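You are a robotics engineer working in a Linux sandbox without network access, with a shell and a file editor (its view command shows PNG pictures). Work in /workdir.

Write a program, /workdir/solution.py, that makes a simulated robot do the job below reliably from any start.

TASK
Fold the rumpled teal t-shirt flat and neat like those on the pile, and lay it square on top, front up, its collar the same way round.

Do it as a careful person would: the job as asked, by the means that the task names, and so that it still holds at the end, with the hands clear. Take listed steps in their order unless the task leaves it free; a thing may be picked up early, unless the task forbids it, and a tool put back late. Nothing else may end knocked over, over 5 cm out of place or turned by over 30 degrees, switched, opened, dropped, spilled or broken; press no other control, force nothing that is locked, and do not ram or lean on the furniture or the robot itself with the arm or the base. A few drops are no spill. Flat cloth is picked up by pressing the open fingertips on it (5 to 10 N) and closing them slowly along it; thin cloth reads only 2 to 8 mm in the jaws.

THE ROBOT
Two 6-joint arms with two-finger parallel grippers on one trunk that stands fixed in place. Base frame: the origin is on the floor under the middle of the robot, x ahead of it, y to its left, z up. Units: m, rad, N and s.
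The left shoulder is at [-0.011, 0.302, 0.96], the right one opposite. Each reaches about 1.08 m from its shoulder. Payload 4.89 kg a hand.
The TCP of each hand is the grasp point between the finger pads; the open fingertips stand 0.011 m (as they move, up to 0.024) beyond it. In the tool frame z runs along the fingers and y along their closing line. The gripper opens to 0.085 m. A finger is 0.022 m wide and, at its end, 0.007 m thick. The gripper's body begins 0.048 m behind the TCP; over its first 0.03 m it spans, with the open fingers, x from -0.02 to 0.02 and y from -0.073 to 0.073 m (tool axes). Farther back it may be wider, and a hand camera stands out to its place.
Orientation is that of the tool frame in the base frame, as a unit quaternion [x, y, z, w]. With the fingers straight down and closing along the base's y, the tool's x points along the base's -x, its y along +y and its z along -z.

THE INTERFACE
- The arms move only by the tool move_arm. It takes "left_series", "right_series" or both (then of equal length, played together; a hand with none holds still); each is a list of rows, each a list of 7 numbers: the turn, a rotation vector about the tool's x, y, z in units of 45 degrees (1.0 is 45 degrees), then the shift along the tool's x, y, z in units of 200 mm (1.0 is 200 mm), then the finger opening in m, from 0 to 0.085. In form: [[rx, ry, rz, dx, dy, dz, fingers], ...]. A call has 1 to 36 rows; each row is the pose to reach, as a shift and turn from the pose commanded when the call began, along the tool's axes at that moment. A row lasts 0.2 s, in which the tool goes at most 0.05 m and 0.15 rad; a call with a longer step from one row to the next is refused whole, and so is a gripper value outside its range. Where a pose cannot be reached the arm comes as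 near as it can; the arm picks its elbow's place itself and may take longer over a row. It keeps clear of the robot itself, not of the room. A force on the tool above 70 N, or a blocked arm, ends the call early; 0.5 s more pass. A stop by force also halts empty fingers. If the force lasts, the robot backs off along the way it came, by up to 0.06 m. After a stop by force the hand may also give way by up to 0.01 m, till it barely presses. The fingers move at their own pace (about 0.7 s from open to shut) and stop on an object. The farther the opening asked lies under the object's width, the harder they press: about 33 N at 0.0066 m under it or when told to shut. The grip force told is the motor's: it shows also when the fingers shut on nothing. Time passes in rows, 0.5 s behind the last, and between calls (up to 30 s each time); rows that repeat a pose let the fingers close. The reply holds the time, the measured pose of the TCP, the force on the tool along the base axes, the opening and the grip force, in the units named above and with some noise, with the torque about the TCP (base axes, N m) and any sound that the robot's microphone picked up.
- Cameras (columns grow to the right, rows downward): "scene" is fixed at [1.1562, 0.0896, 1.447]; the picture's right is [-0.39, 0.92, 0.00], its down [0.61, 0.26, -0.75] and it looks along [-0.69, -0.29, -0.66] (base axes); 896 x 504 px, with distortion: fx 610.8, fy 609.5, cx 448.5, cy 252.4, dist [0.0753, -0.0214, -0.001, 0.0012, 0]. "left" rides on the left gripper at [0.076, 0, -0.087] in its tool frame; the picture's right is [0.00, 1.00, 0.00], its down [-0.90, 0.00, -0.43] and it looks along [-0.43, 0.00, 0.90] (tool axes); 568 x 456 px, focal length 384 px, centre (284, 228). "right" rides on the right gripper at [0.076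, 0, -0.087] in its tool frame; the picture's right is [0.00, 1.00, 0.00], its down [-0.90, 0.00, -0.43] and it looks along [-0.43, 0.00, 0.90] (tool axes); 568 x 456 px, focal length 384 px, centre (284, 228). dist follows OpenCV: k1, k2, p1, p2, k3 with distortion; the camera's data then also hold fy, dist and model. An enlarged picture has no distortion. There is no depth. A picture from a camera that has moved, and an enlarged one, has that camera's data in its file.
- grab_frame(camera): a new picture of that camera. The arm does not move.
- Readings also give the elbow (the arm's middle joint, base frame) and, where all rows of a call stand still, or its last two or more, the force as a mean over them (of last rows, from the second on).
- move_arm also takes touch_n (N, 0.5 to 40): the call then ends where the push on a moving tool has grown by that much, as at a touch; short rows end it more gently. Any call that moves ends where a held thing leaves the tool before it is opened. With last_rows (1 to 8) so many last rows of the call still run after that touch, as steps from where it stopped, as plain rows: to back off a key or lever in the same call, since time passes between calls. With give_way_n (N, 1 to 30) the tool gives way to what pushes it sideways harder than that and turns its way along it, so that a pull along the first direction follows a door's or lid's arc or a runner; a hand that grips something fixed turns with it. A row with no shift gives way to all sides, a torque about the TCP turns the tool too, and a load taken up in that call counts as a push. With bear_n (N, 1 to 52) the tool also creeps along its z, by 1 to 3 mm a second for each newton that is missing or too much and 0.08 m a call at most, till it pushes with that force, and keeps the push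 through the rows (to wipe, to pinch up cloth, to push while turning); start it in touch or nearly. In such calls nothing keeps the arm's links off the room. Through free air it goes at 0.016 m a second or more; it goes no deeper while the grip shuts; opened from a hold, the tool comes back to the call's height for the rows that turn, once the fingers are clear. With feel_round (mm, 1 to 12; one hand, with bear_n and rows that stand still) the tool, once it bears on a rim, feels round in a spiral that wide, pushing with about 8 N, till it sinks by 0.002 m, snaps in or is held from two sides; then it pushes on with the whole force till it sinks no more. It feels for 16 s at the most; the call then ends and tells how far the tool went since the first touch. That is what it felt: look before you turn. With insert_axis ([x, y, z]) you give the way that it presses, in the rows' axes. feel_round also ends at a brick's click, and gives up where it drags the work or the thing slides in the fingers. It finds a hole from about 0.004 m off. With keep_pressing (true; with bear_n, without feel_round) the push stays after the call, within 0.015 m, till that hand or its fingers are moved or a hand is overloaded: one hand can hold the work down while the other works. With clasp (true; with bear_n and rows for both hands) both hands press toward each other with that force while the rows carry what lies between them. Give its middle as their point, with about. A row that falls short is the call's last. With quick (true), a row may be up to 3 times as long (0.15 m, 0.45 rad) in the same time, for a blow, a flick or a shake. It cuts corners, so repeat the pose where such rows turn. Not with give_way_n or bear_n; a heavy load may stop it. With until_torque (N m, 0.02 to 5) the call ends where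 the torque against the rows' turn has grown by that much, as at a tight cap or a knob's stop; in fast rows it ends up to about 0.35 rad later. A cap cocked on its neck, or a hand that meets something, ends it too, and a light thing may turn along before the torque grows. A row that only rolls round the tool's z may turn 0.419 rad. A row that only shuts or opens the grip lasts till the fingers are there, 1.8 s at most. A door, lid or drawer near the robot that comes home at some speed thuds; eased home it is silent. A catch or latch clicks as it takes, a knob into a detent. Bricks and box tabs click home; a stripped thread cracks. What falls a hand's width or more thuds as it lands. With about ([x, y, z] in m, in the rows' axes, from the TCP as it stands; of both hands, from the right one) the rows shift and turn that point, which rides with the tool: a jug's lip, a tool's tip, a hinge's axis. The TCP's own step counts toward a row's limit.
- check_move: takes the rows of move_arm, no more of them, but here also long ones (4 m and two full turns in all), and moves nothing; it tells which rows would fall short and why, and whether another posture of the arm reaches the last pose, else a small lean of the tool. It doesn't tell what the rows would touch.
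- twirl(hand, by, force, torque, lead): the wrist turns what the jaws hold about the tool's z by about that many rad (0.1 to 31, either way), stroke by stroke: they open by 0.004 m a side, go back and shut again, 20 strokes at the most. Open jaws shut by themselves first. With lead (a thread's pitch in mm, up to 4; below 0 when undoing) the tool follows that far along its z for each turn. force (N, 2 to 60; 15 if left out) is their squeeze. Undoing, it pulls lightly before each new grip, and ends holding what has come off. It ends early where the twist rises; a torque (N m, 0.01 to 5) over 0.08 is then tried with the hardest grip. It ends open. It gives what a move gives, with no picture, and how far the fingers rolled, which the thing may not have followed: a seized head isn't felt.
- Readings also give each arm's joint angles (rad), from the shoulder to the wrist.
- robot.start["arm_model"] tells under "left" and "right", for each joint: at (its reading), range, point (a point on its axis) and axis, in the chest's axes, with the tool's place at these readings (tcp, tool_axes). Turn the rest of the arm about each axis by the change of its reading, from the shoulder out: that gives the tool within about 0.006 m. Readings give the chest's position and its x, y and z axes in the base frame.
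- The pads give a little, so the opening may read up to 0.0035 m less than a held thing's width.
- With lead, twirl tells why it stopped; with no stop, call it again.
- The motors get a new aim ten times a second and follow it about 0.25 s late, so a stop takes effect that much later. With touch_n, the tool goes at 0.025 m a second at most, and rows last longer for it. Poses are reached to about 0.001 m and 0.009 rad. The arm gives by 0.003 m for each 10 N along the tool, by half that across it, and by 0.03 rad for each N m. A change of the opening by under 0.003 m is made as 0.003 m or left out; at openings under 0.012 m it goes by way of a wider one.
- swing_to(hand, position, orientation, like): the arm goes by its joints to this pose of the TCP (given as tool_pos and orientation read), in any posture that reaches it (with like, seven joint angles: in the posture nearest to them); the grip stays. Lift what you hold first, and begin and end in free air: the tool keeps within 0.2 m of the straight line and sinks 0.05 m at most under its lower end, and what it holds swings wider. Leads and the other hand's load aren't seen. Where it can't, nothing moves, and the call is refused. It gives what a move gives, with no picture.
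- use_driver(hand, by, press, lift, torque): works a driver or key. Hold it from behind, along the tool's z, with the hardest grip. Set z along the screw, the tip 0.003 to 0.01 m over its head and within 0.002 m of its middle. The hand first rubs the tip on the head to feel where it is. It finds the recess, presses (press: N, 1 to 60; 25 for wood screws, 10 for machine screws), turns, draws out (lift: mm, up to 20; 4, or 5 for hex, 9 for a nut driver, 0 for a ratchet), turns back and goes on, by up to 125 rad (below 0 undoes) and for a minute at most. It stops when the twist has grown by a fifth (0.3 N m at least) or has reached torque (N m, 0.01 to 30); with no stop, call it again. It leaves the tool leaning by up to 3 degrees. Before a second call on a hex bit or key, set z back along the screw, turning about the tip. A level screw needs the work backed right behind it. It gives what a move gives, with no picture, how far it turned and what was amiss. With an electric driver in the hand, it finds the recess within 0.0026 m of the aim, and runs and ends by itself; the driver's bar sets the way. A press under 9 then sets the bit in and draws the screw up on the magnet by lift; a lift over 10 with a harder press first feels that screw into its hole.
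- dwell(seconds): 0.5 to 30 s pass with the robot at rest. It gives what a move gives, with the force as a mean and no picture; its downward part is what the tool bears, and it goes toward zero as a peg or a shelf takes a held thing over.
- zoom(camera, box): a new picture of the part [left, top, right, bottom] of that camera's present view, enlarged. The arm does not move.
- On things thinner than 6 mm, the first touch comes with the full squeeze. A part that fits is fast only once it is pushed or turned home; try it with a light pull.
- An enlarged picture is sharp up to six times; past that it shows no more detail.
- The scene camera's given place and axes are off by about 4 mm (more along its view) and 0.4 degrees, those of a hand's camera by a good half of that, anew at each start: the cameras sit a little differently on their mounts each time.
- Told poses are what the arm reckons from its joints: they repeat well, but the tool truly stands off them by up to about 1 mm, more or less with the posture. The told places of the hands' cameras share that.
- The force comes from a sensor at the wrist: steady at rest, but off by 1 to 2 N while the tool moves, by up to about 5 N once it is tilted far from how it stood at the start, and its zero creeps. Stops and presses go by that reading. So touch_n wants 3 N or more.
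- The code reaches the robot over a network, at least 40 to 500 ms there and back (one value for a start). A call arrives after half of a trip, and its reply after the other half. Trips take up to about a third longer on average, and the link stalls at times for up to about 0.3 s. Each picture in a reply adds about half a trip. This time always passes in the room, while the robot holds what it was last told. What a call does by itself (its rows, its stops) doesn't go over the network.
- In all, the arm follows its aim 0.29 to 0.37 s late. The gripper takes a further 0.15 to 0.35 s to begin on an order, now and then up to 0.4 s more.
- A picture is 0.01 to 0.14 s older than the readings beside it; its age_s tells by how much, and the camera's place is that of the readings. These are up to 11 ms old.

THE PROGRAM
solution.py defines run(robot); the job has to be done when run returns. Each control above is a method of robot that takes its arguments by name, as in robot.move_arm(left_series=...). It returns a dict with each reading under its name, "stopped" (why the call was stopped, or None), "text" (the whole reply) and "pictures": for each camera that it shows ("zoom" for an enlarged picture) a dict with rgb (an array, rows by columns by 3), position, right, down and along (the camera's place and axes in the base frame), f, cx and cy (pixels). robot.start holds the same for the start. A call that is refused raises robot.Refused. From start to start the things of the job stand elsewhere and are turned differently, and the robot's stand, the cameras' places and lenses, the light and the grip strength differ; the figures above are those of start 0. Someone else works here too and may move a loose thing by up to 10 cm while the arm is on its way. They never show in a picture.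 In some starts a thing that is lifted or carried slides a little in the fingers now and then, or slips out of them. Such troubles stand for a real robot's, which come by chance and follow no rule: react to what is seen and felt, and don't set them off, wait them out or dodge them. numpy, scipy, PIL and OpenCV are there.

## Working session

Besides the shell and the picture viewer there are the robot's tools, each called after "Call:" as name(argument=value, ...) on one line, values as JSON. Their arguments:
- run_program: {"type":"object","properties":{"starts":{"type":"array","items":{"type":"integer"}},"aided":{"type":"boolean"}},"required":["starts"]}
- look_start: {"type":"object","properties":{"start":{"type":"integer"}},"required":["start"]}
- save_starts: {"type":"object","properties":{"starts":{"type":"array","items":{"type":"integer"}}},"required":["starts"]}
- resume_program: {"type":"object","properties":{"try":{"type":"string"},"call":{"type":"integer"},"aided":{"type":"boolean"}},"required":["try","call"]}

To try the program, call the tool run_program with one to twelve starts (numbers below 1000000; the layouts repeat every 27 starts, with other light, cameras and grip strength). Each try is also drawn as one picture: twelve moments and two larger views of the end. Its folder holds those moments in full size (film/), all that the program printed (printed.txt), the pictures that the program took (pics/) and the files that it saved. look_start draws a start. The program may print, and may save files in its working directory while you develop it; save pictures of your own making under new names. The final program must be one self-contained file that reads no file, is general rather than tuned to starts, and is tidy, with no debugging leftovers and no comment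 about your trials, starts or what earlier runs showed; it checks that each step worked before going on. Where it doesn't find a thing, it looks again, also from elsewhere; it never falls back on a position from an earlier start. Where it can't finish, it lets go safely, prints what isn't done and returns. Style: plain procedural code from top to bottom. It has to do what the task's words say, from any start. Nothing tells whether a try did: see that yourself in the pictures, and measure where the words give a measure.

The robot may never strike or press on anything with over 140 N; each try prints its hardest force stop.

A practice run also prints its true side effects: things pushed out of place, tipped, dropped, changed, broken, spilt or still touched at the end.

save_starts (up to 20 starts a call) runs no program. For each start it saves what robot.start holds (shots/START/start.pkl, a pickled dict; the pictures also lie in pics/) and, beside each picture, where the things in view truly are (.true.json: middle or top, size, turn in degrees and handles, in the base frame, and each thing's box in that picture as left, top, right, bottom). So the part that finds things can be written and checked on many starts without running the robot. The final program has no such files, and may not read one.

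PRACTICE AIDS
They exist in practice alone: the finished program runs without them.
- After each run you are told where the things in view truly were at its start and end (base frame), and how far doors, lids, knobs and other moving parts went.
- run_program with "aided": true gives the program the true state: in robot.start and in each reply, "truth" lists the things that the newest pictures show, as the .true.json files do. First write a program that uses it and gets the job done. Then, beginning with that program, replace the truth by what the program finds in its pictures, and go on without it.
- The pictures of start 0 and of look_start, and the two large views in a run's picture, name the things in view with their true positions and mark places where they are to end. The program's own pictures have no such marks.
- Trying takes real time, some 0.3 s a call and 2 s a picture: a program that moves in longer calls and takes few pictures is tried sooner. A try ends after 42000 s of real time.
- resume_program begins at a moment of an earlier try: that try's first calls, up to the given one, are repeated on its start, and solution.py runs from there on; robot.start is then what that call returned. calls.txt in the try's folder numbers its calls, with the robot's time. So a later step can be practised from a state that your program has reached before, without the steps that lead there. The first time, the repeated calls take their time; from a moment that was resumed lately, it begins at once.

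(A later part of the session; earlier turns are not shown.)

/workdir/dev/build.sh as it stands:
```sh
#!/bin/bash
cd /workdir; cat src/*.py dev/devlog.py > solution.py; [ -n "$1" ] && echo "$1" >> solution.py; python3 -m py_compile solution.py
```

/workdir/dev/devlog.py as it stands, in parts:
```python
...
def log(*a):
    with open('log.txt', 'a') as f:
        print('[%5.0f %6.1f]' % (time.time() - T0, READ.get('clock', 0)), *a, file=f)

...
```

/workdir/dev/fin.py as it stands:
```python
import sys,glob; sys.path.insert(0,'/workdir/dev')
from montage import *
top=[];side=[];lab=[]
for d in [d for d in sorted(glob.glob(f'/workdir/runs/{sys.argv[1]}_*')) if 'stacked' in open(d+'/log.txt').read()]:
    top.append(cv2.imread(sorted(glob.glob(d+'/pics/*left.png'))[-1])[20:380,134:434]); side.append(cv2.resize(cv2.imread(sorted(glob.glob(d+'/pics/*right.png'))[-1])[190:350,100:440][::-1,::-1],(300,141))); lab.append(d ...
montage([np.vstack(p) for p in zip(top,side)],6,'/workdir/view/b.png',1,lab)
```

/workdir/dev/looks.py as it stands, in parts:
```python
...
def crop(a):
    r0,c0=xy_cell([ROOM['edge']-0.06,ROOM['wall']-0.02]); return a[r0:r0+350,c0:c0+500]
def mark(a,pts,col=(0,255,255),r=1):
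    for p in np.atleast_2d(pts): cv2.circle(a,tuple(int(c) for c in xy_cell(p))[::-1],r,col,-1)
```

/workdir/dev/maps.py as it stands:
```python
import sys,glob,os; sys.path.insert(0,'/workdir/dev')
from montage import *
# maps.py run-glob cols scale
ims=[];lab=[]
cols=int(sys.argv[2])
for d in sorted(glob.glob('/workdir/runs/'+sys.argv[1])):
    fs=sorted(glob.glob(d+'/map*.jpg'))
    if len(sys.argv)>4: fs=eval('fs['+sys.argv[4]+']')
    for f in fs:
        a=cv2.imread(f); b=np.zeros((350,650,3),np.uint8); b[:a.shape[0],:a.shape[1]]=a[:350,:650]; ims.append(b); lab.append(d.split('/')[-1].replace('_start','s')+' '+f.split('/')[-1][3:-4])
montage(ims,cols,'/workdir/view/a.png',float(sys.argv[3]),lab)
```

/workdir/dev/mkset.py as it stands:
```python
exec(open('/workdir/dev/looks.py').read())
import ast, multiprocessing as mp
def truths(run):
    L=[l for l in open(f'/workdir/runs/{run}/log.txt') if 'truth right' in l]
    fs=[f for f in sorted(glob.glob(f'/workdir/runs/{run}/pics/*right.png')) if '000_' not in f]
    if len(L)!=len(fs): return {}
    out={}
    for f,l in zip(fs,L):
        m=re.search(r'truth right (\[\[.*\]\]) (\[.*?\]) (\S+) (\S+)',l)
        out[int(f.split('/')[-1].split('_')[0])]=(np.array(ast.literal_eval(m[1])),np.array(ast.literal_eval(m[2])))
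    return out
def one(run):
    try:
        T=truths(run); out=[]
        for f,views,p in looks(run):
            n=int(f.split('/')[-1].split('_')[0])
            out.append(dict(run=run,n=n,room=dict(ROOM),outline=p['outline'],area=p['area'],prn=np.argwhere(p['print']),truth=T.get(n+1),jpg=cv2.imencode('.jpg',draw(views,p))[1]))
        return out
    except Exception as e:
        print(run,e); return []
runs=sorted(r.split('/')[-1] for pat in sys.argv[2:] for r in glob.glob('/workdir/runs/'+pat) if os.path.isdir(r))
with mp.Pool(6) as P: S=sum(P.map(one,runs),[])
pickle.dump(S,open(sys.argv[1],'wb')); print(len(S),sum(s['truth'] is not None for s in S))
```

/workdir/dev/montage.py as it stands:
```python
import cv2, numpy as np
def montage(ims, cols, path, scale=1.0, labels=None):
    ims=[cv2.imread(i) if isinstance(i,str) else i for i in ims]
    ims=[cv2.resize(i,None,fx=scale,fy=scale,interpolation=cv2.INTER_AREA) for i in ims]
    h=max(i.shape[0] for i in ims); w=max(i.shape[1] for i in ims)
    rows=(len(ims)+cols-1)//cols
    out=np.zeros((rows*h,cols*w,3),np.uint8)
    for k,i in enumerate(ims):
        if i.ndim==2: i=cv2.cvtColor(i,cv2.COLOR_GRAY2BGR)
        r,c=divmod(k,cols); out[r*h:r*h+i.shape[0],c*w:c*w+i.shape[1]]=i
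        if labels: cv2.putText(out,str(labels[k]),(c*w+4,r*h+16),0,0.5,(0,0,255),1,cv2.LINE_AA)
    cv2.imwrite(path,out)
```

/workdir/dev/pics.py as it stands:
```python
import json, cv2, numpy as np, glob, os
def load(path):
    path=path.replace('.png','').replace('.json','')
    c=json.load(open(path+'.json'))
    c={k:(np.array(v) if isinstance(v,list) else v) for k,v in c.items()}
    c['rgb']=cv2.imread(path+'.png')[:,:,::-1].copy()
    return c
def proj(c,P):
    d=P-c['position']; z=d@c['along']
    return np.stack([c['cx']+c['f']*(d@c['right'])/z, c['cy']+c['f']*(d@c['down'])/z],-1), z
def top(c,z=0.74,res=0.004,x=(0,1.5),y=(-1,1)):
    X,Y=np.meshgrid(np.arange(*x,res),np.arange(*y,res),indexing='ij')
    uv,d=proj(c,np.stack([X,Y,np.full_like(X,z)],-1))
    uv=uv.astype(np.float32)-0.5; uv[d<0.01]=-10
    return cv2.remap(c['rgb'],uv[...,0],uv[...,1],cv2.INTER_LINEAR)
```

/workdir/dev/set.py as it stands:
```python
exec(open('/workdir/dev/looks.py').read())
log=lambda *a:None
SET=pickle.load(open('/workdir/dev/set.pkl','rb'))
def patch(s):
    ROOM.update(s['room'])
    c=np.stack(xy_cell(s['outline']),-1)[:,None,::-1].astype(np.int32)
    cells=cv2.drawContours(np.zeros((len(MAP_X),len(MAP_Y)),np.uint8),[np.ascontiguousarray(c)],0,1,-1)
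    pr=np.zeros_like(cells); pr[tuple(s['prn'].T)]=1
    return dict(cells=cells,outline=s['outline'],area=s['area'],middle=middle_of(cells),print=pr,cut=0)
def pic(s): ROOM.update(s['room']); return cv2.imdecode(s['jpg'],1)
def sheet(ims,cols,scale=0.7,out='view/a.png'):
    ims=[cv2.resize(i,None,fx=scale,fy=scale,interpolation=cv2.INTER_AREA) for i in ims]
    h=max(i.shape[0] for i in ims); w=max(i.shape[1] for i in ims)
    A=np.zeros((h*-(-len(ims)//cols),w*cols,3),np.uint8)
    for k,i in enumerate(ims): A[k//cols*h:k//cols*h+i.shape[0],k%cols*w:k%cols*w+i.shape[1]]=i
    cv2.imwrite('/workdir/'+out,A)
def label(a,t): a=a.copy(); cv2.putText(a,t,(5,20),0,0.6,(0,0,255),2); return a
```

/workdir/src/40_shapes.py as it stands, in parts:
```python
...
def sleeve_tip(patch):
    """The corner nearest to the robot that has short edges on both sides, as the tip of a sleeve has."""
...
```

```bash
cd /workdir && cat dev/fake.py | head -60; ls -t /tmp/*/log.txt log.txt 2>/dev/null | head -2
```

```text
# dry run for crashes: a kinematic fake robot that replays the pictures of a run
import sys,glob,os,pickle,time; sys.path.insert(0,'/workdir/dev')
from pics import load
import numpy as np
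from scipy.spatial.transform import Rotation as R
run_dir='/workdir/runs/'+sys.argv[1]
G={'__name__':'sol'}
exec(compile(open('/workdir/solution.py').read(),'solution.py','exec'),G)
os.makedirs('/tmp/fake',exist_ok=True); os.chdir('/tmp/fake'); [os.remove(f) for f in glob.glob('*')]
class Robot:
    class Refused(Exception): pass
    def __init__(s):
        s.start=pickle.load(open('/workdir/shots/3/start.pkl','rb')); s.r=dict(s.start); s.r['stopped']=None
        s.pics={h:sorted(glob.glob(f'{run_dir}/pics/*_{h}.png'))[1:] for h in ('left','right')}; s.touch=0; s.yaw={'left':0,'right':0}
    def move_arm(s,left_series=None,right_series=None,quick=False,touch_n=None,**k):
        s.r['stopped']=None
        for h,rows in (('left',left_series),('right',right_series)):
            if rows is None: continue
            assert 1<=len(rows)<=36
            p0=np.array(s.r[h+'_tool_pos']); A0=R.from_quat(s.r[h+'_orientation']); lp,lA=p0,A0
            for r in rows:
                p=p0+A0.apply(np.array(r[3:6])*0.2); A=A0*R.from_rotvec(np.array(r[:3])*np.pi/4)
                m=3 if quick else 1
                if np.linalg.norm(p-lp)>0.05*m or (lA.inv()*A).magnitude()>0.15*m: raise s.Refused('long')
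                s.yaw[h]+=(A*lA.inv()).as_rotvec()[2]; lp,lA=p,A
            if touch_n:
                s.touch+=1; p[2]=(0.779 if s.touch%2 else 0.74)+0.024; s.r['stopped']='touch'
            s.r[h+'_tool_pos']=p.tolist(); s.r[h+'_orientation']=A.as_quat().tolist(); s.r[h+'_gripper_width']=max(r[6],0.004)
            j=list(s.r[h+'_joint angles']); j[6]=j[0]+s.yaw[h]*(1 if h=='left' else -1); s.r[h+'_joint angles']=j
            n=len(rows)
        s.r['clock']+=0.2*n+0.8; s.r['text']=''
        return dict(s.r)
    def grab_frame(s,camera):
        P=s.pics[camera]; f=P.pop(0) if len(P)>1 else P[0]
        return {**s.r,'pictures':{camera:load(f)}}
t=time.time(); G['run'](Robot()); print('done',round(time.time()-t))
/tmp/fake/log.txt
```

```bash
cd /workdir && grep -v move /tmp/fake/log.txt | cut -c1-150 | head -70
```

```text
[    0    0.0] variant 13 1799042992.8777895
[    0    7.2] squint {'left': array([0.641, 0.478]), 'right': array([0.961, 0.958])} pile top 0.7753372869072978
[    0   29.8] room {'top': 0.74, 'wall': -0.646, 'back': 0.926, 'edge': 0.246} 0.039
[    0   32.0] pile [0.46  0.438] 0.018 [0.355 0.28 ]
[    0   32.0]    top shirt [0. 0.]
[    0   32.0] === stage 0 True
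[    1   33.8] look 0.038 cut 0.0 2 print 0
[    1   33.8]    collar 1 [ 0.395 -0.373] 0.39 0.0066
[    1   33.8]    collar -1 [ 0.571 -0.27 ] -2.37 0.0061
[    1   35.6] pinch [ 0.359 -0.282 -1.649 -1.649] [ 0.375 -0.388  1.633  1.921] 0.0
[    1   48.4]    span 0.71 0.0
[    1   54.2] === stage 0 False
[    1   56.6] look 0.229 cut 0.0 2 print 0
[    1   56.6]    collar 1 [ 0.441 -0.447] 0.72 0.0018
[    1   56.6]    collar -1 [ 0.43  -0.436] 0.78 0.0018
[    1   56.6]    side 1 0.7 [0.674 0.263]
[    1   56.6] pinch [ 0.765  0.18  -2.325 -2.325] [ 0.362 -0.249  0.817  0.817] 0.0
[    1   71.4] === stage 0 False
[    1   73.8] look 0.282 cut 0.0 2 print 88
[    1   73.8]    near half 1.54 0.0017 0.0011 1.0
[    1   73.8]    side 1 0.687 [0.662 0.258]
[    2   73.8] pinch [ 0.57   0.129 -1.589 -1.589] [ 0.559 -0.473  1.552  1.552] 0.0
[    2   86.8] === stage 1 False
[    2   89.2] look 0.25 cut 0.0 2 print 0
[    2   89.2]    near half 1.57 0.0056 0.0011 1.0
[    2   89.2]    side 1 0.708 [0.691 0.23 ]
[    2   89.2]    far edge 1.575 half 0.116 bulge 0.009
[    2   89.2] pinch [ 0.464  0.18  -1.571 -1.571] [ 0.354 -0.297  1.571  1.475] 0.0
[    2   99.0] === stage 2 False
[    2  101.4] look 0.155 cut 0.0 2 print 0
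[    2  101.4]    strip [ 0.672 -0.147] 1.564 [0.682 0.25 ] 0.91 width 0.235 taper -0.017
[    2  101.4] pinch [ 0.582  0.177 -0.006 -0.006] [ 0.771  0.175 -0.006 -0.006] 0.0
[    2  113.2] === stage 3 False
[    2  115.6] look 0.081 cut 0.0 2 print 0
[    2  115.6]    packet [ 0.67  -0.304] 1.548 [0.357 0.248] 0.91
[    2  117.4] pile [0.461 0.437] 0.015 [0.355 0.28 ]
[    2  117.4]    top shirt [-0.001  0.001]
[    2  117.4]    shift 0.28
[    3  126.0] pile [0.468 0.154] 0.042 [0.357 0.29 ]
[    3  126.0]    top shirt [-0.001 -0.004]
[    3  126.0] pinch [ 0.57  -0.138 -0.023 -0.023] [ 0.779 -0.145 -0.023 -0.023] 0.0
[    3  146.4]    stacked [0.373 0.292] 0.889554624994052 (array([-0.185,  0.187]), [[-137, -136, -134, -136, -137, -140], [143, 142, 140, 144, 149, 1
[    3  158.0]    stacked [0.374 0.293] 0.8815023485404483 (array([-0.177,  0.197]), [[147, 148, 147, 142, 138, 134], [415, 415, 421, 423, 426, 426]])
[    3  165.2]    stacked [0.374 0.293] 0.8815023485404483 (array([-0.177,  0.197]), [[147, 148, 147, 142, 138, 134], [415, 415, 421, 423, 426, 426]])
[    3  172.4]    stacked [0.374 0.293] 0.8815023485404483 (array([-0.177,  0.197]), [[147, 148, 147, 142, 138, 134], [415, 415, 421, 423, 426, 426]])
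[    3  172.4]    print off [0.015 0.288]
[    3  181.0]    back [ 0.004 -0.004] -0.002
[    3  181.0] FAULT the shirt does not lie like those under it
[    3  182.2] pinch [0.464 0.435 0.    0.   ] 0.0
[    3  196.6] === stage 0 False
[    3  198.8] look 0.101 cut 0.0 2 print 95
[    3  198.8]    collar 1 [0.669 0.465] 3.03 0.0036
[    3  198.8]    collar -1 [0.633 0.332] 2.78 0.0045
[    3  201.0] pinch [0.295 0.539 1.571 1.955] 0.0
[    4  218.2] pinch [ 0.587  0.578 -1.571 -1.571] 0.0
[    4  232.2]    span 0.71 0.0
[    4  238.0] === stage 0 False
[    4  240.4] look 0.101 cut 0.0 2 print 95
[    4  240.4]    collar 1 [0.669 0.465] 3.03 0.0036
[    4  240.4]    collar -1 [0.633 0.332] 2.78 0.0045
[    4  242.6] pinch [0.295 0.539 1.571 1.955] 0.0
[    4  259.8] pinch [ 0.587  0.578 -1.571 -1.571] 0.0
[    4  273.8]    span 0.71 0.0
[    4  279.6] === stage 0 False
[    4  282.0] look 0.101 cut 0.0 2 print 95
[    4  282.0]    collar 1 [0.669 0.465] 3.03 0.0036
[    5  282.0]    collar -1 [0.633 0.332] 2.78 0.0045
[    5  284.2] pinch [0.295 0.539 1.571 1.955] 0.0
[    5  301.4] pinch [ 0.587  0.578 -1.571 -1.571] 0.0
[    5  315.4]    span 0.71 0.0
```

```bash
cd /workdir && rm -rf /tmp/variants; dev/build.sh "
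def take_off(robot): raise DevStop()
def dev_setup(k):
    if k >= 6: globals().update(DEV_HEAP=False, DEV_UNTIL=1, DEV_ROUNDS=6)
    else: globals().update(DEV_ROUNDS=9)"
```

```text
(no output)
```

Call:
run_program(starts=[66,78,88,93,105,115,81,83,85,84,73,120], aided=true)

```text
start 66: the program ran to its end; ended at 364 s after 136 calls; force stops 0; side effects: none; picture: runs/040_start66/film.png
truly, at the start (base frame, m): rumpled teal t-shirt middle [0.454, -0.183, 0.783], its own corners (two of the hem, then the upper outer ends) [[0.322, -0.197, 0.745], [0.476, -0.168, 0.747], [0.378, -0.309, 0.742], [0.364, -0.133, 0.741]], the middle of its top edge [0.595, -0.199, 0.746], 14% lying open
truly, at the end (base frame, m): rumpled teal t-shirt middle [0.652, -0.043, 0.746], its own corners (two of the hem, then the upper outer ends) [[0.418, -0.291, 0.755], [0.815, -0.418, 0.754], [0.524, -0.044, 0.741], [0.455, 0.188, 0.743]], the middle of its top edge [0.735, 0.224, 0.752], 60% lying open; folded teal t-shirt middle [0.413, 0.486, 0.769], turned -89.0 degrees; folded teal t-shirt middle [0.43, 0.491, 0.749], turned -91.0 degrees
Not done: the shirt is not folded on the pile: the shirt would not lie flat and folded.

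start 78: the program ran to its end; ended at 223 s after 98 calls; force stops 0; side effects: none; picture: runs/040_start78/film.png
truly, at the start (base frame, m): rumpled teal t-shirt middle [0.378, -0.287, 0.783], its own corners (two of the hem, then the upper outer ends) [[0.251, -0.322, 0.745], [0.398, -0.268, 0.747], [0.325, -0.423, 0.742], [0.281, -0.253, 0.741]], the middle of its top edge [0.52, -0.278, 0.746], 14% lying open
truly, at the end (base frame, m): rumpled teal t-shirt middle [0.407, 0.486, 0.793], its own corners (two of the hem, then the upper outer ends) [[0.55, 0.556, 0.783], [0.547, 0.419, 0.784], [0.524, 0.54, 0.797], [0.481, 0.438, 0.791]], the middle of its top edge [0.586, 0.478, 0.781], 28% lying open; folded teal t-shirt middle [0.418, 0.484, 0.769], turned -88.0 degrees; folded teal t-shirt middle [0.435, 0.472, 0.749], turned -92.0 degrees
The shirt lies folded on the pile.

start 88: the program ran to its end; ended at 104 s after 56 calls; force stops 0; side effects: shirt is still touched; picture: runs/040_start88/film.png
truly, at the start (base frame, m): rumpled teal t-shirt middle [0.403, -0.271, 0.783], its own corners (two of the hem, then the upper outer ends) [[0.284, -0.215, 0.745], [0.43, -0.27, 0.747], [0.273, -0.34, 0.742], [0.352, -0.183, 0.741]], the middle of its top edge [0.516, -0.357, 0.746], 14% lying open
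truly, at the end (base frame, m): rumpled teal t-shirt middle [0.629, -0.142, 0.745], its own corners (two of the hem, then the upper outer ends) [[0.49, 0.227, 0.742], [0.714, 0.206, 0.747], [0.577, -0.336, 0.753], [0.38, -0.267, 0.741]], the middle of its top edge [0.67, -0.444, 0.742], 70% lying open

start 93: the program ran to its end; ended at 211 s after 103 calls; force stops 0; side effects: none; picture: runs/040_start93/film.png
truly, at the start (base frame, m): rumpled teal t-shirt middle [0.454, -0.183, 0.783], its own corners (two of the hem, then the upper outer ends) [[0.322, -0.197, 0.745], [0.476, -0.168, 0.747], [0.378, -0.309, 0.742], [0.364, -0.133, 0.741]], the middle of its top edge [0.595, -0.199, 0.746], 14% lying open
truly, at the end (base frame, m): rumpled teal t-shirt middle [0.402, 0.488, 0.793], its own corners (two of the hem, then the upper outer ends) [[0.547, 0.575, 0.785], [0.546, 0.431, 0.789], [0.487, 0.557, 0.802], [0.487, 0.44, 0.789]], the middle of its top edge [0.576, 0.472, 0.781], 27% lying open; folded teal t-shirt middle [0.415, 0.486, 0.769], turned -89.0 degrees; folded teal t-shirt middle [0.432, 0.477, 0.749], turned -92.0 degrees
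The shirt lies folded on the pile.

start 105: the program ran to its end; ended at 238 s after 113 calls; force stops 0; side effects: none; picture: runs/040_start105/film.png
truly, at the start (base frame, m): rumpled teal t-shirt middle [0.378, -0.287, 0.783], its own corners (two of the hem, then the upper outer ends) [[0.251, -0.322, 0.745], [0.398, -0.268, 0.747], [0.325, -0.423, 0.742], [0.281, -0.253, 0.741]], the middle of its top edge [0.52, -0.278, 0.746], 14% lying open
truly, at the end (base frame, m): rumpled teal t-shirt middle [0.399, 0.483, 0.792], its own corners (two of the hem, then the upper outer ends) [[0.555, 0.546, 0.79], [0.547, 0.418, 0.785], [0.494, 0.547, 0.796], [0.474, 0.431, 0.788]], the middle of its top edge [0.571, 0.487, 0.781], 26% lying open; folded teal t-shirt middle [0.417, 0.485, 0.769], turned -89.0 degrees; folded teal t-shirt middle [0.434, 0.474, 0.749], turned -91.0 degrees
The shirt lies folded on the pile.

start 115: the program ran to its end; ended at 194 s after 101 calls; force stops 0; side effects: none; picture: runs/040_start115/film.png
truly, at the start (base frame, m): rumpled teal t-shirt middle [0.403, -0.271, 0.783], its own corners (two of the hem, then the upper outer ends) [[0.284, -0.215, 0.745], [0.43, -0.27, 0.747], [0.273, -0.34, 0.742], [0.352, -0.183, 0.741]], the middle of its top edge [0.516, -0.357, 0.746], 14% lying open
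truly, at the end (base frame, m): rumpled teal t-shirt middle [0.392, 0.488, 0.792], its own corners (two of the hem, then the upper outer ends) [[0.538, 0.535, 0.788], [0.55, 0.43, 0.783], [0.482, 0.566, 0.805], [0.457, 0.444, 0.787]], the middle of its top edge [0.57, 0.493, 0.781], 27% lying open; folded teal t-shirt middle [0.416, 0.484, 0.769], turned -89.0 degrees; folded teal t-shirt middle [0.432, 0.475, 0.749], turned -92.0 degrees
The shirt lies folded on the pile.

start 81: the program ran to its end; ended at 219 s after 114 calls; force stops 0; side effects: none; picture: runs/040_start81/film.png
truly, at the start (base frame, m): rumpled teal t-shirt middle [0.845, -0.211, 0.783], its own corners (two of the hem, then the upper outer ends) [[0.723, -0.163, 0.745], [0.872, -0.208, 0.747], [0.72, -0.288, 0.742], [0.789, -0.126, 0.741]], the middle of its top edge [0.964, -0.29, 0.746], 14% lying open
truly, at the end (base frame, m): rumpled teal t-shirt middle [0.803, 0.484, 0.792], its own corners (two of the hem, then the upper outer ends) [[0.96, 0.594, 0.791], [0.945, 0.406, 0.784], [0.88, 0.511, 0.802], [0.914, 0.499, 0.784]], the middle of its top edge [0.976, 0.455, 0.781], 28% lying open
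The shirt lies folded on the pile.

start 83: the program ran to its end; ended at 284 s after 128 calls; force stops 0; side effects: none; picture: runs/040_start83/film.png
truly, at the start (base frame, m): rumpled teal t-shirt middle [0.654, -0.161, 0.783], its own corners (two of the hem, then the upper outer ends) [[0.524, -0.179, 0.745], [0.676, -0.145, 0.747], [0.582, -0.289, 0.742], [0.563, -0.114, 0.741]], the middle of its top edge [0.796, -0.172, 0.746], 14% lying open
truly, at the end (base frame, m): rumpled teal t-shirt middle [0.836, -0.095, 0.745], its own corners (two of the hem, then the upper outer ends) [[0.526, -0.302, 0.751], [0.58, 0.154, 0.742], [0.863, 0.221, 0.753], [0.955, -0.443, 0.766]], the middle of its top edge [0.781, -0.141, 0.746], 66% lying open; folded teal t-shirt middle [0.663, 0.486, 0.769], turned -89.0 degrees; folded teal t-shirt middle [0.68, 0.491, 0.749], turned -91.0 degrees
Not done: the shirt is not folded on the pile: the shirt would not lie flat and folded.

start 85: the program ran to its end; ended at 209 s after 112 calls; force stops 0; side effects: none; picture: runs/040_start85/film.png
truly, at the start (base frame, m): rumpled teal t-shirt middle [0.655, -0.273, 0.783], its own corners (two of the hem, then the upper outer ends) [[0.524, -0.256, 0.745], [0.681, -0.263, 0.747], [0.553, -0.378, 0.742], [0.579, -0.204, 0.741]], the middle of its top edge [0.79, -0.32, 0.746], 14% lying open
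truly, at the end (base frame, m): rumpled teal t-shirt middle [0.606, 0.487, 0.792], its own corners (two of the hem, then the upper outer ends) [[0.744, 0.578, 0.792], [0.744, 0.393, 0.796], [0.696, 0.517, 0.791], [0.698, 0.454, 0.789]], the middle of its top edge [0.78, 0.473, 0.781], 28% lying open; folded teal t-shirt middle [0.618, 0.486, 0.769], turned -89.0 degrees
The shirt lies folded on the pile.

start 84: the program ran to its end; ended at 197 s after 82 calls; force stops 0; side effects: shirt is still touched; picture: runs/040_start84/film.png
truly, at the start (base frame, m): rumpled teal t-shirt middle [0.518, -0.379, 0.783], its own corners (two of the hem, then the upper outer ends) [[0.389, -0.349, 0.745], [0.544, -0.372, 0.747], [0.405, -0.473, 0.742], [0.449, -0.303, 0.741]], the middle of its top edge [0.647, -0.439, 0.746], 14% lying open
truly, at the end (base frame, m): rumpled teal t-shirt middle [0.675, -0.166, 0.745], its own corners (two of the hem, then the upper outer ends) [[0.519, 0.207, 0.742], [0.745, 0.181, 0.746], [0.63, -0.366, 0.751], [0.373, -0.32, 0.749]], the middle of its top edge [0.714, -0.471, 0.742], 72% lying open; folded teal t-shirt middle [0.513, 0.386, 0.769], turned -89.0 degrees; folded teal t-shirt middle [0.531, 0.391, 0.749], turned -91.0 degrees

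start 73: the program ran to its end; ended at 323 s after 141 calls; force stops 0; side effects: none; picture: runs/040_start73/film.png
truly, at the start (base frame, m): rumpled teal t-shirt middle [0.475, -0.305, 0.783], its own corners (two of the hem, then the upper outer ends) [[0.346, -0.278, 0.745], [0.501, -0.297, 0.747], [0.365, -0.402, 0.742], [0.405, -0.23, 0.741]], the middle of its top edge [0.606, -0.362, 0.746], 14% lying open
truly, at the end (base frame, m): rumpled teal t-shirt middle [0.674, -0.089, 0.749], its own corners (two of the hem, then the upper outer ends) [[0.48, 0.137, 0.755], [0.359, -0.222, 0.751], [0.754, -0.447, 0.753], [0.7, 0.13, 0.743]], the middle of its top edge [0.643, -0.115, 0.746], 55% lying open; folded teal t-shirt middle [0.463, 0.436, 0.769], turned -89.0 degrees; folded teal t-shirt middle [0.481, 0.441, 0.749], turned -91.0 degrees
Not done: the shirt is not folded on the pile: the shirt would not lie flat and folded.

start 120: the program ran to its end; ended at 332 s after 141 calls; force stops 0; side effects: none; picture: runs/040_start120/film.png
truly, at the start (base frame, m): rumpled teal t-shirt middle [0.454, -0.183, 0.783], its own corners (two of the hem, then the upper outer ends) [[0.322, -0.197, 0.745], [0.476, -0.168, 0.747], [0.378, -0.309, 0.742], [0.364, -0.133, 0.741]], the middle of its top edge [0.595, -0.199, 0.746], 14% lying open
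truly, at the end (base frame, m): rumpled teal t-shirt middle [0.614, -0.083, 0.745], its own corners (two of the hem, then the upper outer ends) [[0.756, -0.498, 0.755], [0.49, -0.134, 0.757], [0.698, 0.239, 0.741], [0.314, -0.235, 0.745]], the middle of its top edge [0.43, 0.103, 0.742], 68% lying open; folded teal t-shirt middle [0.413, 0.486, 0.769], turned -89.0 degrees; folded teal t-shirt middle [0.43, 0.491, 0.749], turned -91.0 degrees
Not done: the shirt is not folded on the pile: the shirt would not lie flat and folded.
```

```bash
cd /workdir; cat > dev/res <<'EOF'
#!/bin/bash
for d in /workdir/runs/$1_start*; do echo "${d##*/} $(grep -m1 ' room ' $d/log.txt | sed 's/.*edge.: //') $(grep -m1 variant $d/log.txt | cut -c15-26)"; grep -E "${2:-\] pile|strip|packet|shift|stacked|back \[|print off|TROUB|FAULT}" $d/log.txt | head -${3:-14} | sed 's/^\[[^]]*\]//; s/0\././g; s/  */ /g; s/\(\.[0-9][0-9][0-9][0-9]\)[0-9]*/\1/g; s/array//' | cut -c1-170; done
EOF
chmod +x dev/res; dev/res 040; python3 dev/fin.py 040; python3 - <<'EOF'
import json,glob
f=sorted(glob.glob('/workdir/shots/3/pics/*left*.true.json'))[0]
print(open(f).read()[:1500])
EOF
```

```text
040_start105 0.192} 0.039  variant 5 1
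 pile [.412 .486] .009 [.352 .276]
 strip [ .608 -.117] 1.593 [.681 .249] .9 width .232 taper -.031
 packet [ .616 -.27 ] 1.571 [.342 .25 ] .92
 pile [.412 .488] .008 [.352 .276]
 shift .36
 pile [.418 .106] .038 [.353 .276]
 stacked [.354 .294] .8766 (([-.184, .169]), [[-132, -131, -139, -146, -152, -153], [133, 132, 130, 134, 136, 138]])
 stacked [.354 .289] .8843 (([-.184, .169]), [[-132, -133, -137, -142, -148, -149], [133, 131, 130, 134, 136, 138]])
 stacked [.356 .289] .8812 (([-.184, .17 ]), [[-132, -133, -139, -144, -148, -149], [133, 132, 132, 134, 136, 138]])
 stacked [.354 .287] .8868 (([-.184, .169]), [[-132, -131, -139, -142, -146, -147], [133, 132, 130, 134, 136, 138]])
 print off [-.011 -.007]
 back [-.004 -.003] .006
 FAULT None
040_start115 0.198} 0.038  variant 2 1
 pile [.413 .486] .017 [.355 .278]
 strip [ .62 -.113] 1.571 [.684 .25 ] .9 width .236 taper -.03
 packet [ .617 -.273] 1.56 [.342 .254] .91
 pile [.412 .486] .017 [.355 .279]
 shift .36
 pile [.42 .108] .015 [.355 .279]
 stacked [.36 .285] .8995 (([-.185, .173]), [[-136, -134, -133, -138, -139, -140], [134, 134, 137, 140, 143, 143]])
 print off [-.01 -.004]
 back [-.003 -.001] .002
 FAULT None
040_start120 0.194} 0.0388  variant 9 1
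 pile [.411 .488] .017 [.355 .279]
040_start66 0.194} 0.0387  variant 7 1
 pile [.411 .487] .016 [.353 .277]
040_start73 0.248} 0.0387  variant 10 
 pile [.46 .436] .017 [.356 .279]
040_start78 0.194} 0.0382  variant 0 1
 pile [.413 .488] .016 [.355 .279]
 strip [ .611 -.114] 1.596 [.678 .252] .89 width .232 taper -.048
 packet [ .62 -.275] 1.571 [.352 .25 ] .91
 pile [.412 .488] .016 [.355 .279]
 shift .36
 pile [.424 .116] .031 [.354 .28 ]
 stacked [.368 .29 ] .8789 (([-.181, .186]), [[-135, -133, -136, -140, -145, -148], [136, 133, 132, 138, 142, 141]])
 print off [ .008 -.01 ]
 back [ .006 -.002] -.016
 FAULT None
040_start81 0.596} 0.0387  variant 4 1
 pile [.808 .486] .017 [.351 .278]
 strip [ .759 -.119] 1.567 [.684 .25 ] .88 width .229 taper -.042
 packet [ .759 -.278] 1.556 [.344 .248] .89
 pile [.808 .486] .016 [.351 .279]
 shift .36
 pile [.817 .108] .039 [.351 .278]
 stacked [.362 .314] .8410 (([-.179, .184]), [[-133, -133, -137, -141, -149, -154], [134, 135, 145, 150, 154, 158]])
 stacked [.363 .305] .8571 (([-.189, .172]), [[-131, -127, -127, -127, -131, -132], [136, 149, 161, 166, 170, 171]])
 stacked [.363 .305] .8586 (([-.19 , .171]), [[-131, -127, -129, -130, -135, -137], [135, 145, 159, 164, 166, 166]])
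 stacked [.363 .302] .8610 (([-.19 , .171]), [[-131, -127, -128, -130, -135, -137], [135, 145, 157, 162, 162, 162]])
 print off [-.005 -.005]
 back [.004 . ] -.057
 FAULT None
040_start83 0.446} 0.0387  variant 11 
 pile [.661 .487] .016 [.349 .276]
040_start84 0.296} 0.0387  variant 6 1
 pile [.51 .387] .017 [.351 .277]
040_start85 0.396} 0.0383  variant 3 1
 pile [.612 .487] .008 [.354 .278]
 strip [ .737 -.115] 1.571 [.684 .26 ] .88 width .237 taper -.044
 packet [ .737 -.276] 1.564 [.343 .254] .89
 pile [.612 .487] .008 [.354 .278]
 shift .08
 pile [.612 .387] .038 [.353 .278]
 stacked [.36 .316] .8495 (([-.185, .177]), [[-133, -136, -146, -154, -162, -162], [133, 134, 140, 149, 153, 153]])
 stacked [.36 .298] .8817 (([-.184, .179]), [[-134, -134, -146, -152, -154, -154], [133, 134, 138, 143, 143, 143]])
 stacked [.36 .294] .8869 (([-.184, .179]), [[-133, -134, -144, -148, -148, -146], [133, 134, 138, 143, 143, 143]])
 stacked [.36 .294] .8844 (([-.183, .179]), [[-133, -134, -144, -147, -146, -144], [135, 134, 138, 143, 143, 143]])
 print off [ .001 -.011]
 back [ .004 -.001] -.028
 FAULT None
040_start88 0.196} 0.0387  variant 8 1
 pile [.412 .486] .014 [.359 .282]
040_start93 0.194} 0.0389  variant 1 1
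 pile [.411 .486] .014 [.35 .275]
 strip [ .599 -.117] 1.593 [.681 .254] .88 width .23 taper -.042
 packet [ .605 -.274] 1.598 [.346 .252] .9
 pile [.411 .486] .015 [.35 .276]
 shift .36
 pile [.418 .107] .015 [.351 .277]
 stacked [.36 .29] .8747 (([-.18 , .179]), [[-133, -131, -135, -141, -146, -149], [133, 133, 132, 139, 142, 140]])
 stacked [.358 .286] .8850 (([-.179, .179]), [[-133, -132, -135, -139, -142, -142], [133, 131, 132, 139, 142, 140]])
 print off [ . -.018]
 back [.001 .003] -.041
 FAULT None
{"time_s": 0.0, "things": [{"name": "rumpled teal t-shirt", "centre": [0.518, -0.379, 0.783], "corners": [[0.405, -0.278, 0.75], [0.423, -0.493, 0.743], [0.636, -0.457, 0.742], [0.619, -0.331, 0.785]], "top_z": 0.905, "own_corners": [[0.389, -0.349, 0.745], [0.544, -0.372, 0.747], [0.405, -0.473, 0.742], [0.449, -0.303, 0.741]], "lies_open": 0.14, "neck": [0.647, -0.439, 0.746], "box": [0, 0, 54, 187]}]}
```

View /workdir/view/b.png

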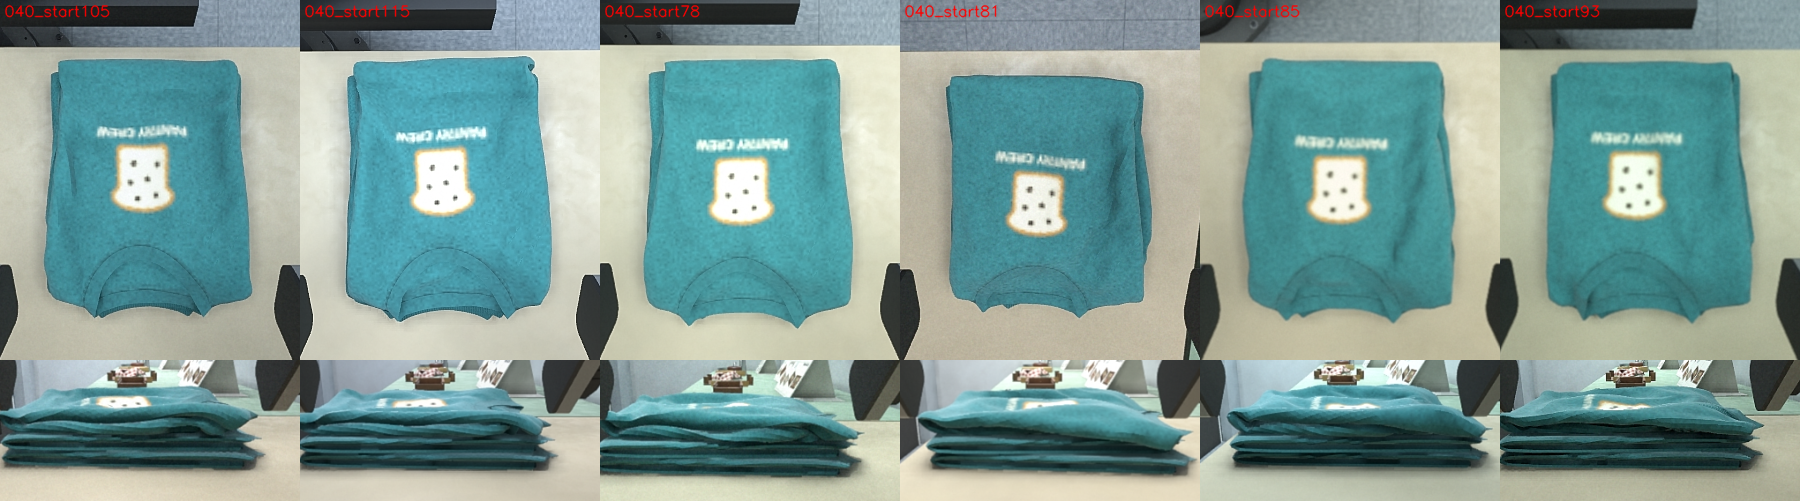

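```bash
cd /workdir && python3 dev/mkset.py /tmp/set40.pkl '040_*' && cat > dev/fb.py <<'EOF'
exec(open('/workdir/dev/set.py').read())
S=pickle.load(open(sys.argv[1],'rb')); ims=[]
for run in sys.argv[3:]:
    row=[]
    for s in S:
        if not s['run'].endswith('start'+run) or s['area']<0.045 and not row: continue
        a=pic(s)
        if s['truth'] is not None:
            mark(a,s['truth'][0][:2,:2],(0,255,255),6); mark(a,s['truth'][0][2:,:2],(255,0,255),6); mark(a,s['truth'][1][:2],(255,0,0),6)
        mark(a,sleeve_tip(patch(s)),(0,0,0),3)
        row.append(label(crop(a),f"{s['run'][4:]} {s['n']}"))
    n=int(sys.argv[2]); ims+=(row+[row[0]*0]*n)[:n]
sheet(ims,n,3.8/n)
EOF
python3 dev/fb.py /tmp/set40.pkl 5 66 83 73 120 84 88
```

```text
69 61
```

View /workdir/view/a.png

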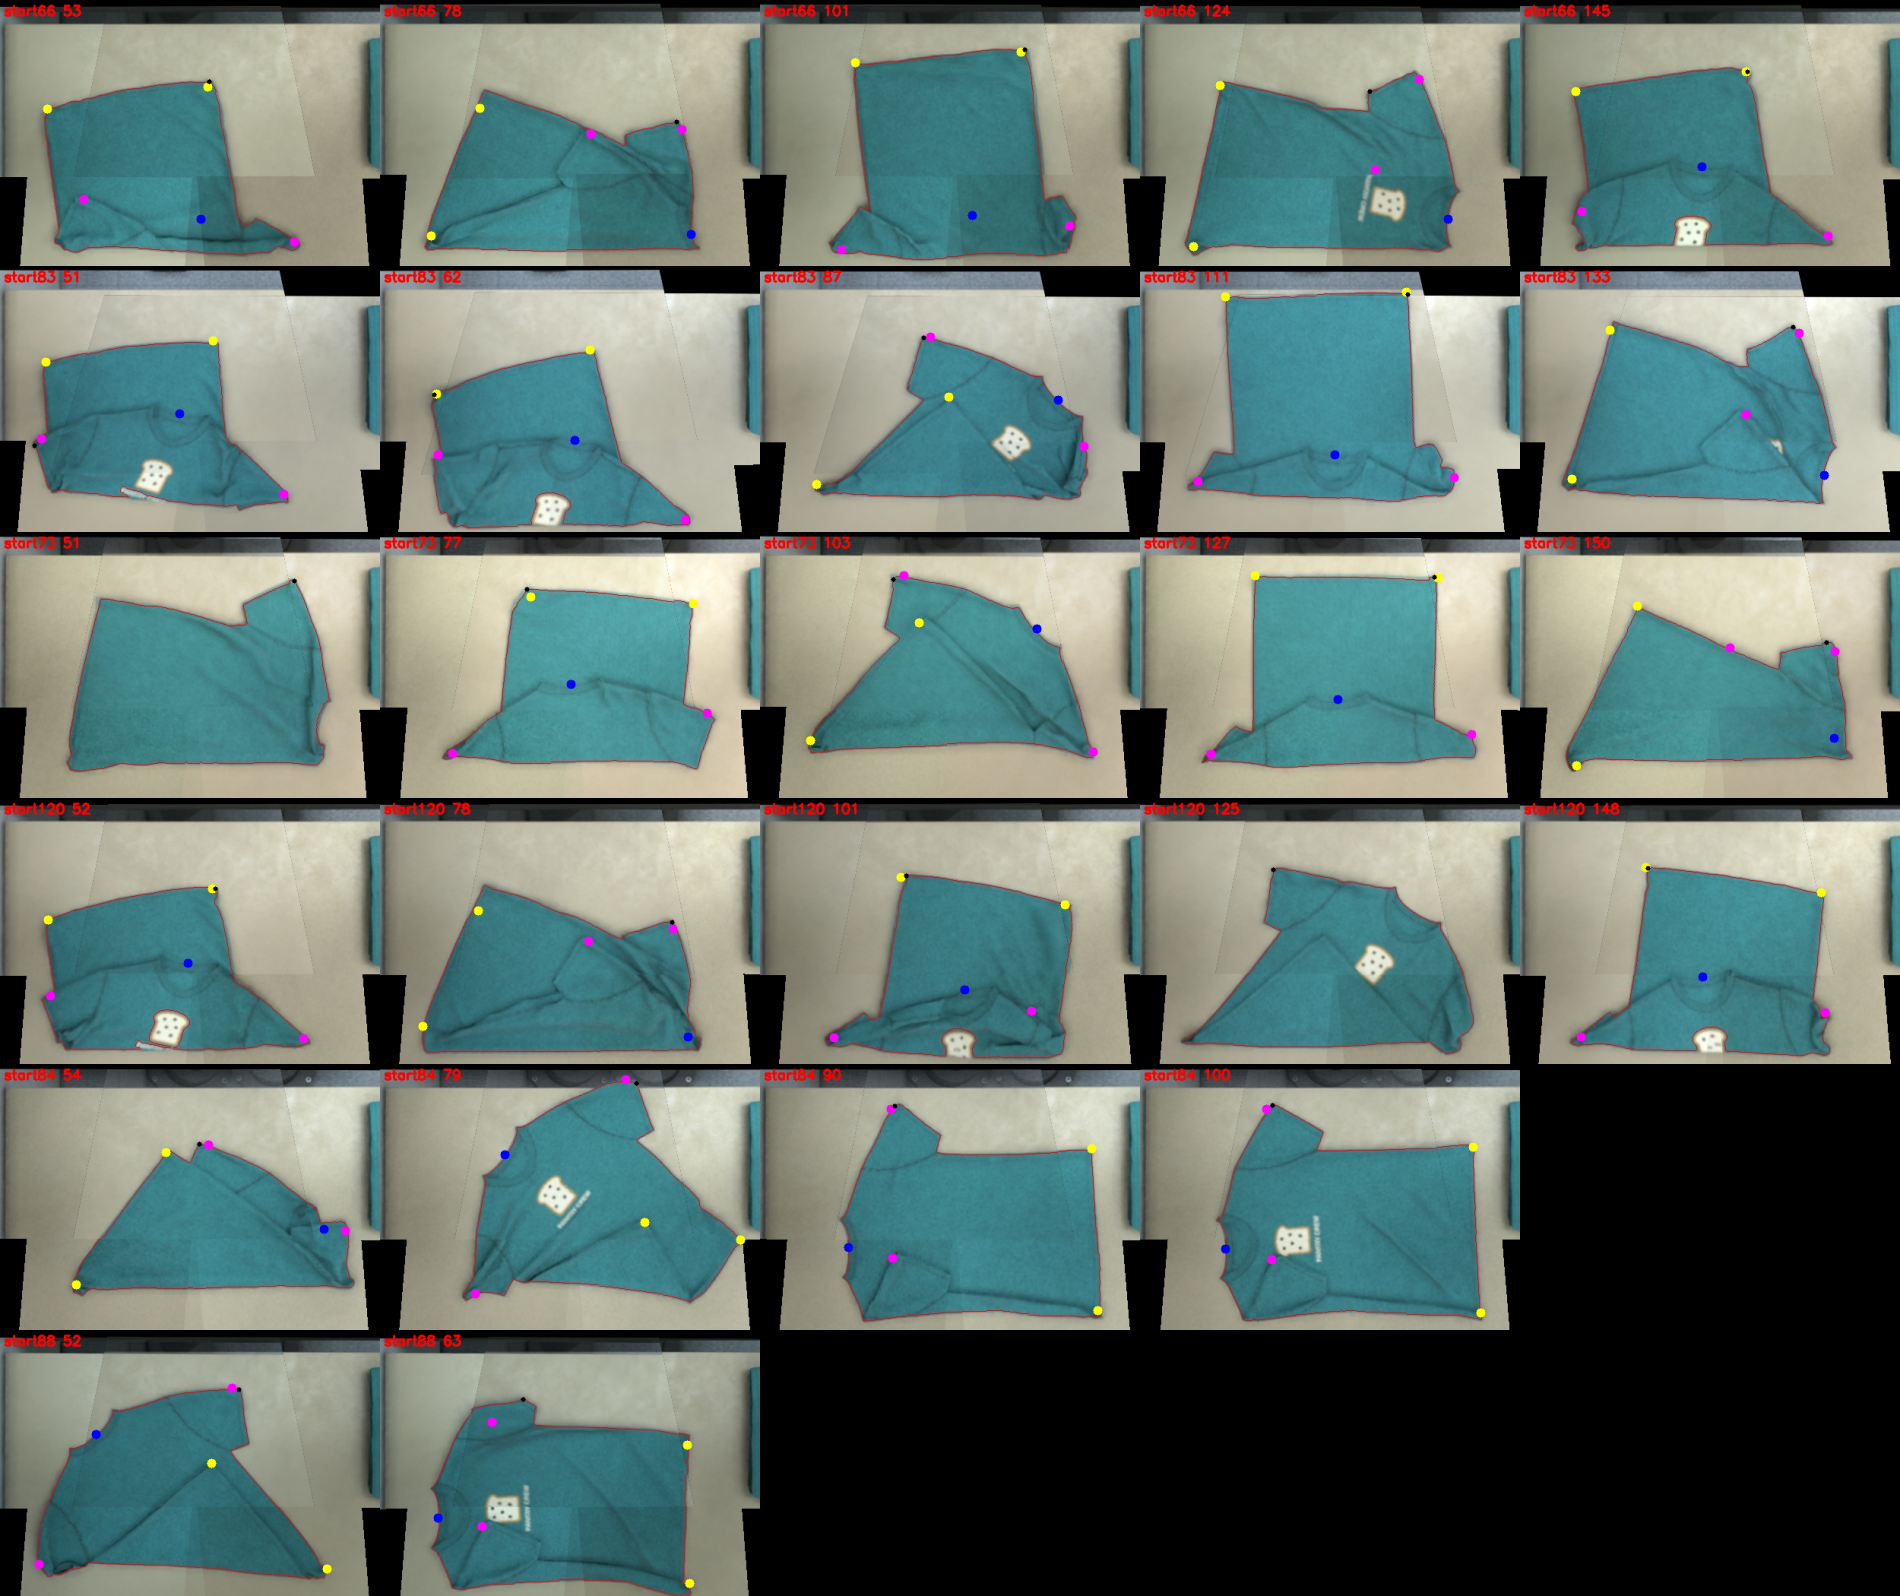

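```bash
cd /workdir && for s in 040_start81 039_start50 040_start85; do echo $s; awk '/ stacked /{n++} n==1&&/move/{print}' runs/$s/log.txt | sed 's/^\[[^]]*\]//; s/0\././g; s/  */ /g; s/ g[0-9.]*//g' | cut -c1-200; done; python3 dev/maps.py '040_start81' 4 0.8 '9:17'
```

```text
040_start81
 move 7 q r [ .786 -.314 .86 ] ln[-. .3] off[-2 -2 0]5 F[-.2, 1.4, -.6] w.0853 
 move 7 q r [ .499 -.32 1.09 ] ln[ . -.] off[-1 0 0]3 F[-.3, 1.2, -.2] w.0853 
 move 7 q l [.922 .311 .788] ln[ .01 -.3 ] off[0 1 0]2 F[-.5, 1.1, 1.3] w.0452 
 move 10 l [.923 .292 .868] ln[ .01 -.3 ] off[ 0 1 -1]2 F[-.3, .7, .5] w.0452 
 move 10 q l [ .941 -.087 .787] ln[ .43 -.12] off[ 0 0 -1]4 F[.5, 1.1, -.3] w.0452 
 move 10 l [ .94 -.067 .868] ln[ .48 -.01] off[ 0 0 -1]5 F[-.1, 1.4, -.6] w.0452 
 move 7 q l [.704 .108 1.203] ln[-.09 -.04] off[1 0 0]3 F[-.1, -.3, .5] w.0853 
 move 2 q l [.684 .12 1.223] ln[-.09 -. ] off[1 1 0]6 F[-.2, -.3, .0] w.0853 
039_start50
 move 7 q r [ .787 -.254 .86 ] ln[. .52] off[0 0 0]5 F[1.0, -.5, -1.1] w.0853 
 move 7 q r [ .499 -.32 1.09 ] ln[-. .] off[-1 0 0]3 F[.8, .5, -.2] w.0853 
 move 7 q l [.92 .377 .789] ln[ .02 -.3 ] off[0 0 0]6 F[.4, -.6, .5] w.0453 
 move 10 l [.92 .357 .869] ln[ .02 -.3 ] off[-1 0 0]6 F[-.3, -.8, .4] w.0453 
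 move 10 q l [ .946 -.032 .789] ln[.42 .07] off[1 0 0]3 F[.0, -.7, .1] w.0453 
 move 10 l [ .944 -.011 .869] ln[.41 .08] off[0 1 0]6 F[-.3, -.5, -.6] w.0453 
 move 7 q l [.703 .166 1.203] ln[-.11 -. ] off[0 0 0]7 F[.6, .3, .4] w.0853 
040_start85
 move 7 q r [ .582 -.031 .861] ln[-. .8] off[-1 1 1]3 F[.5, -.1, 2.5] w.0853 
 move 7 q r [ .499 -.319 1.09 ] ln[. .01] off[-1 1 0]9 F[-.4, .4, -.1] w.0853 
 move 7 q l [.692 .59 .789] ln[ .01 -.3 ] off[2 0 1]8 F[-.4, .8, -.7] w.0452 
 move 10 l [.692 .571 .868] ln[ .01 -.3 ] off[1 0 0]7 F[-.6, .4, -.8] w.0452 
 move 10 q l [.708 .192 .788] ln[-.01 .3 ] off[ 0 -1 0]5 F[.9, -.8, .2] w.0452 
 move 10 l [.707 .212 .868] ln[-.01 .3 ] off[0 0 0]5 F[1.1, -.8, -.4] w.0452 
 move 5 q l [.617 .388 1.191] ln[-.36 . ] off[ 1 0 -1]6 F[.3, .4, -.7] w.0853 
```

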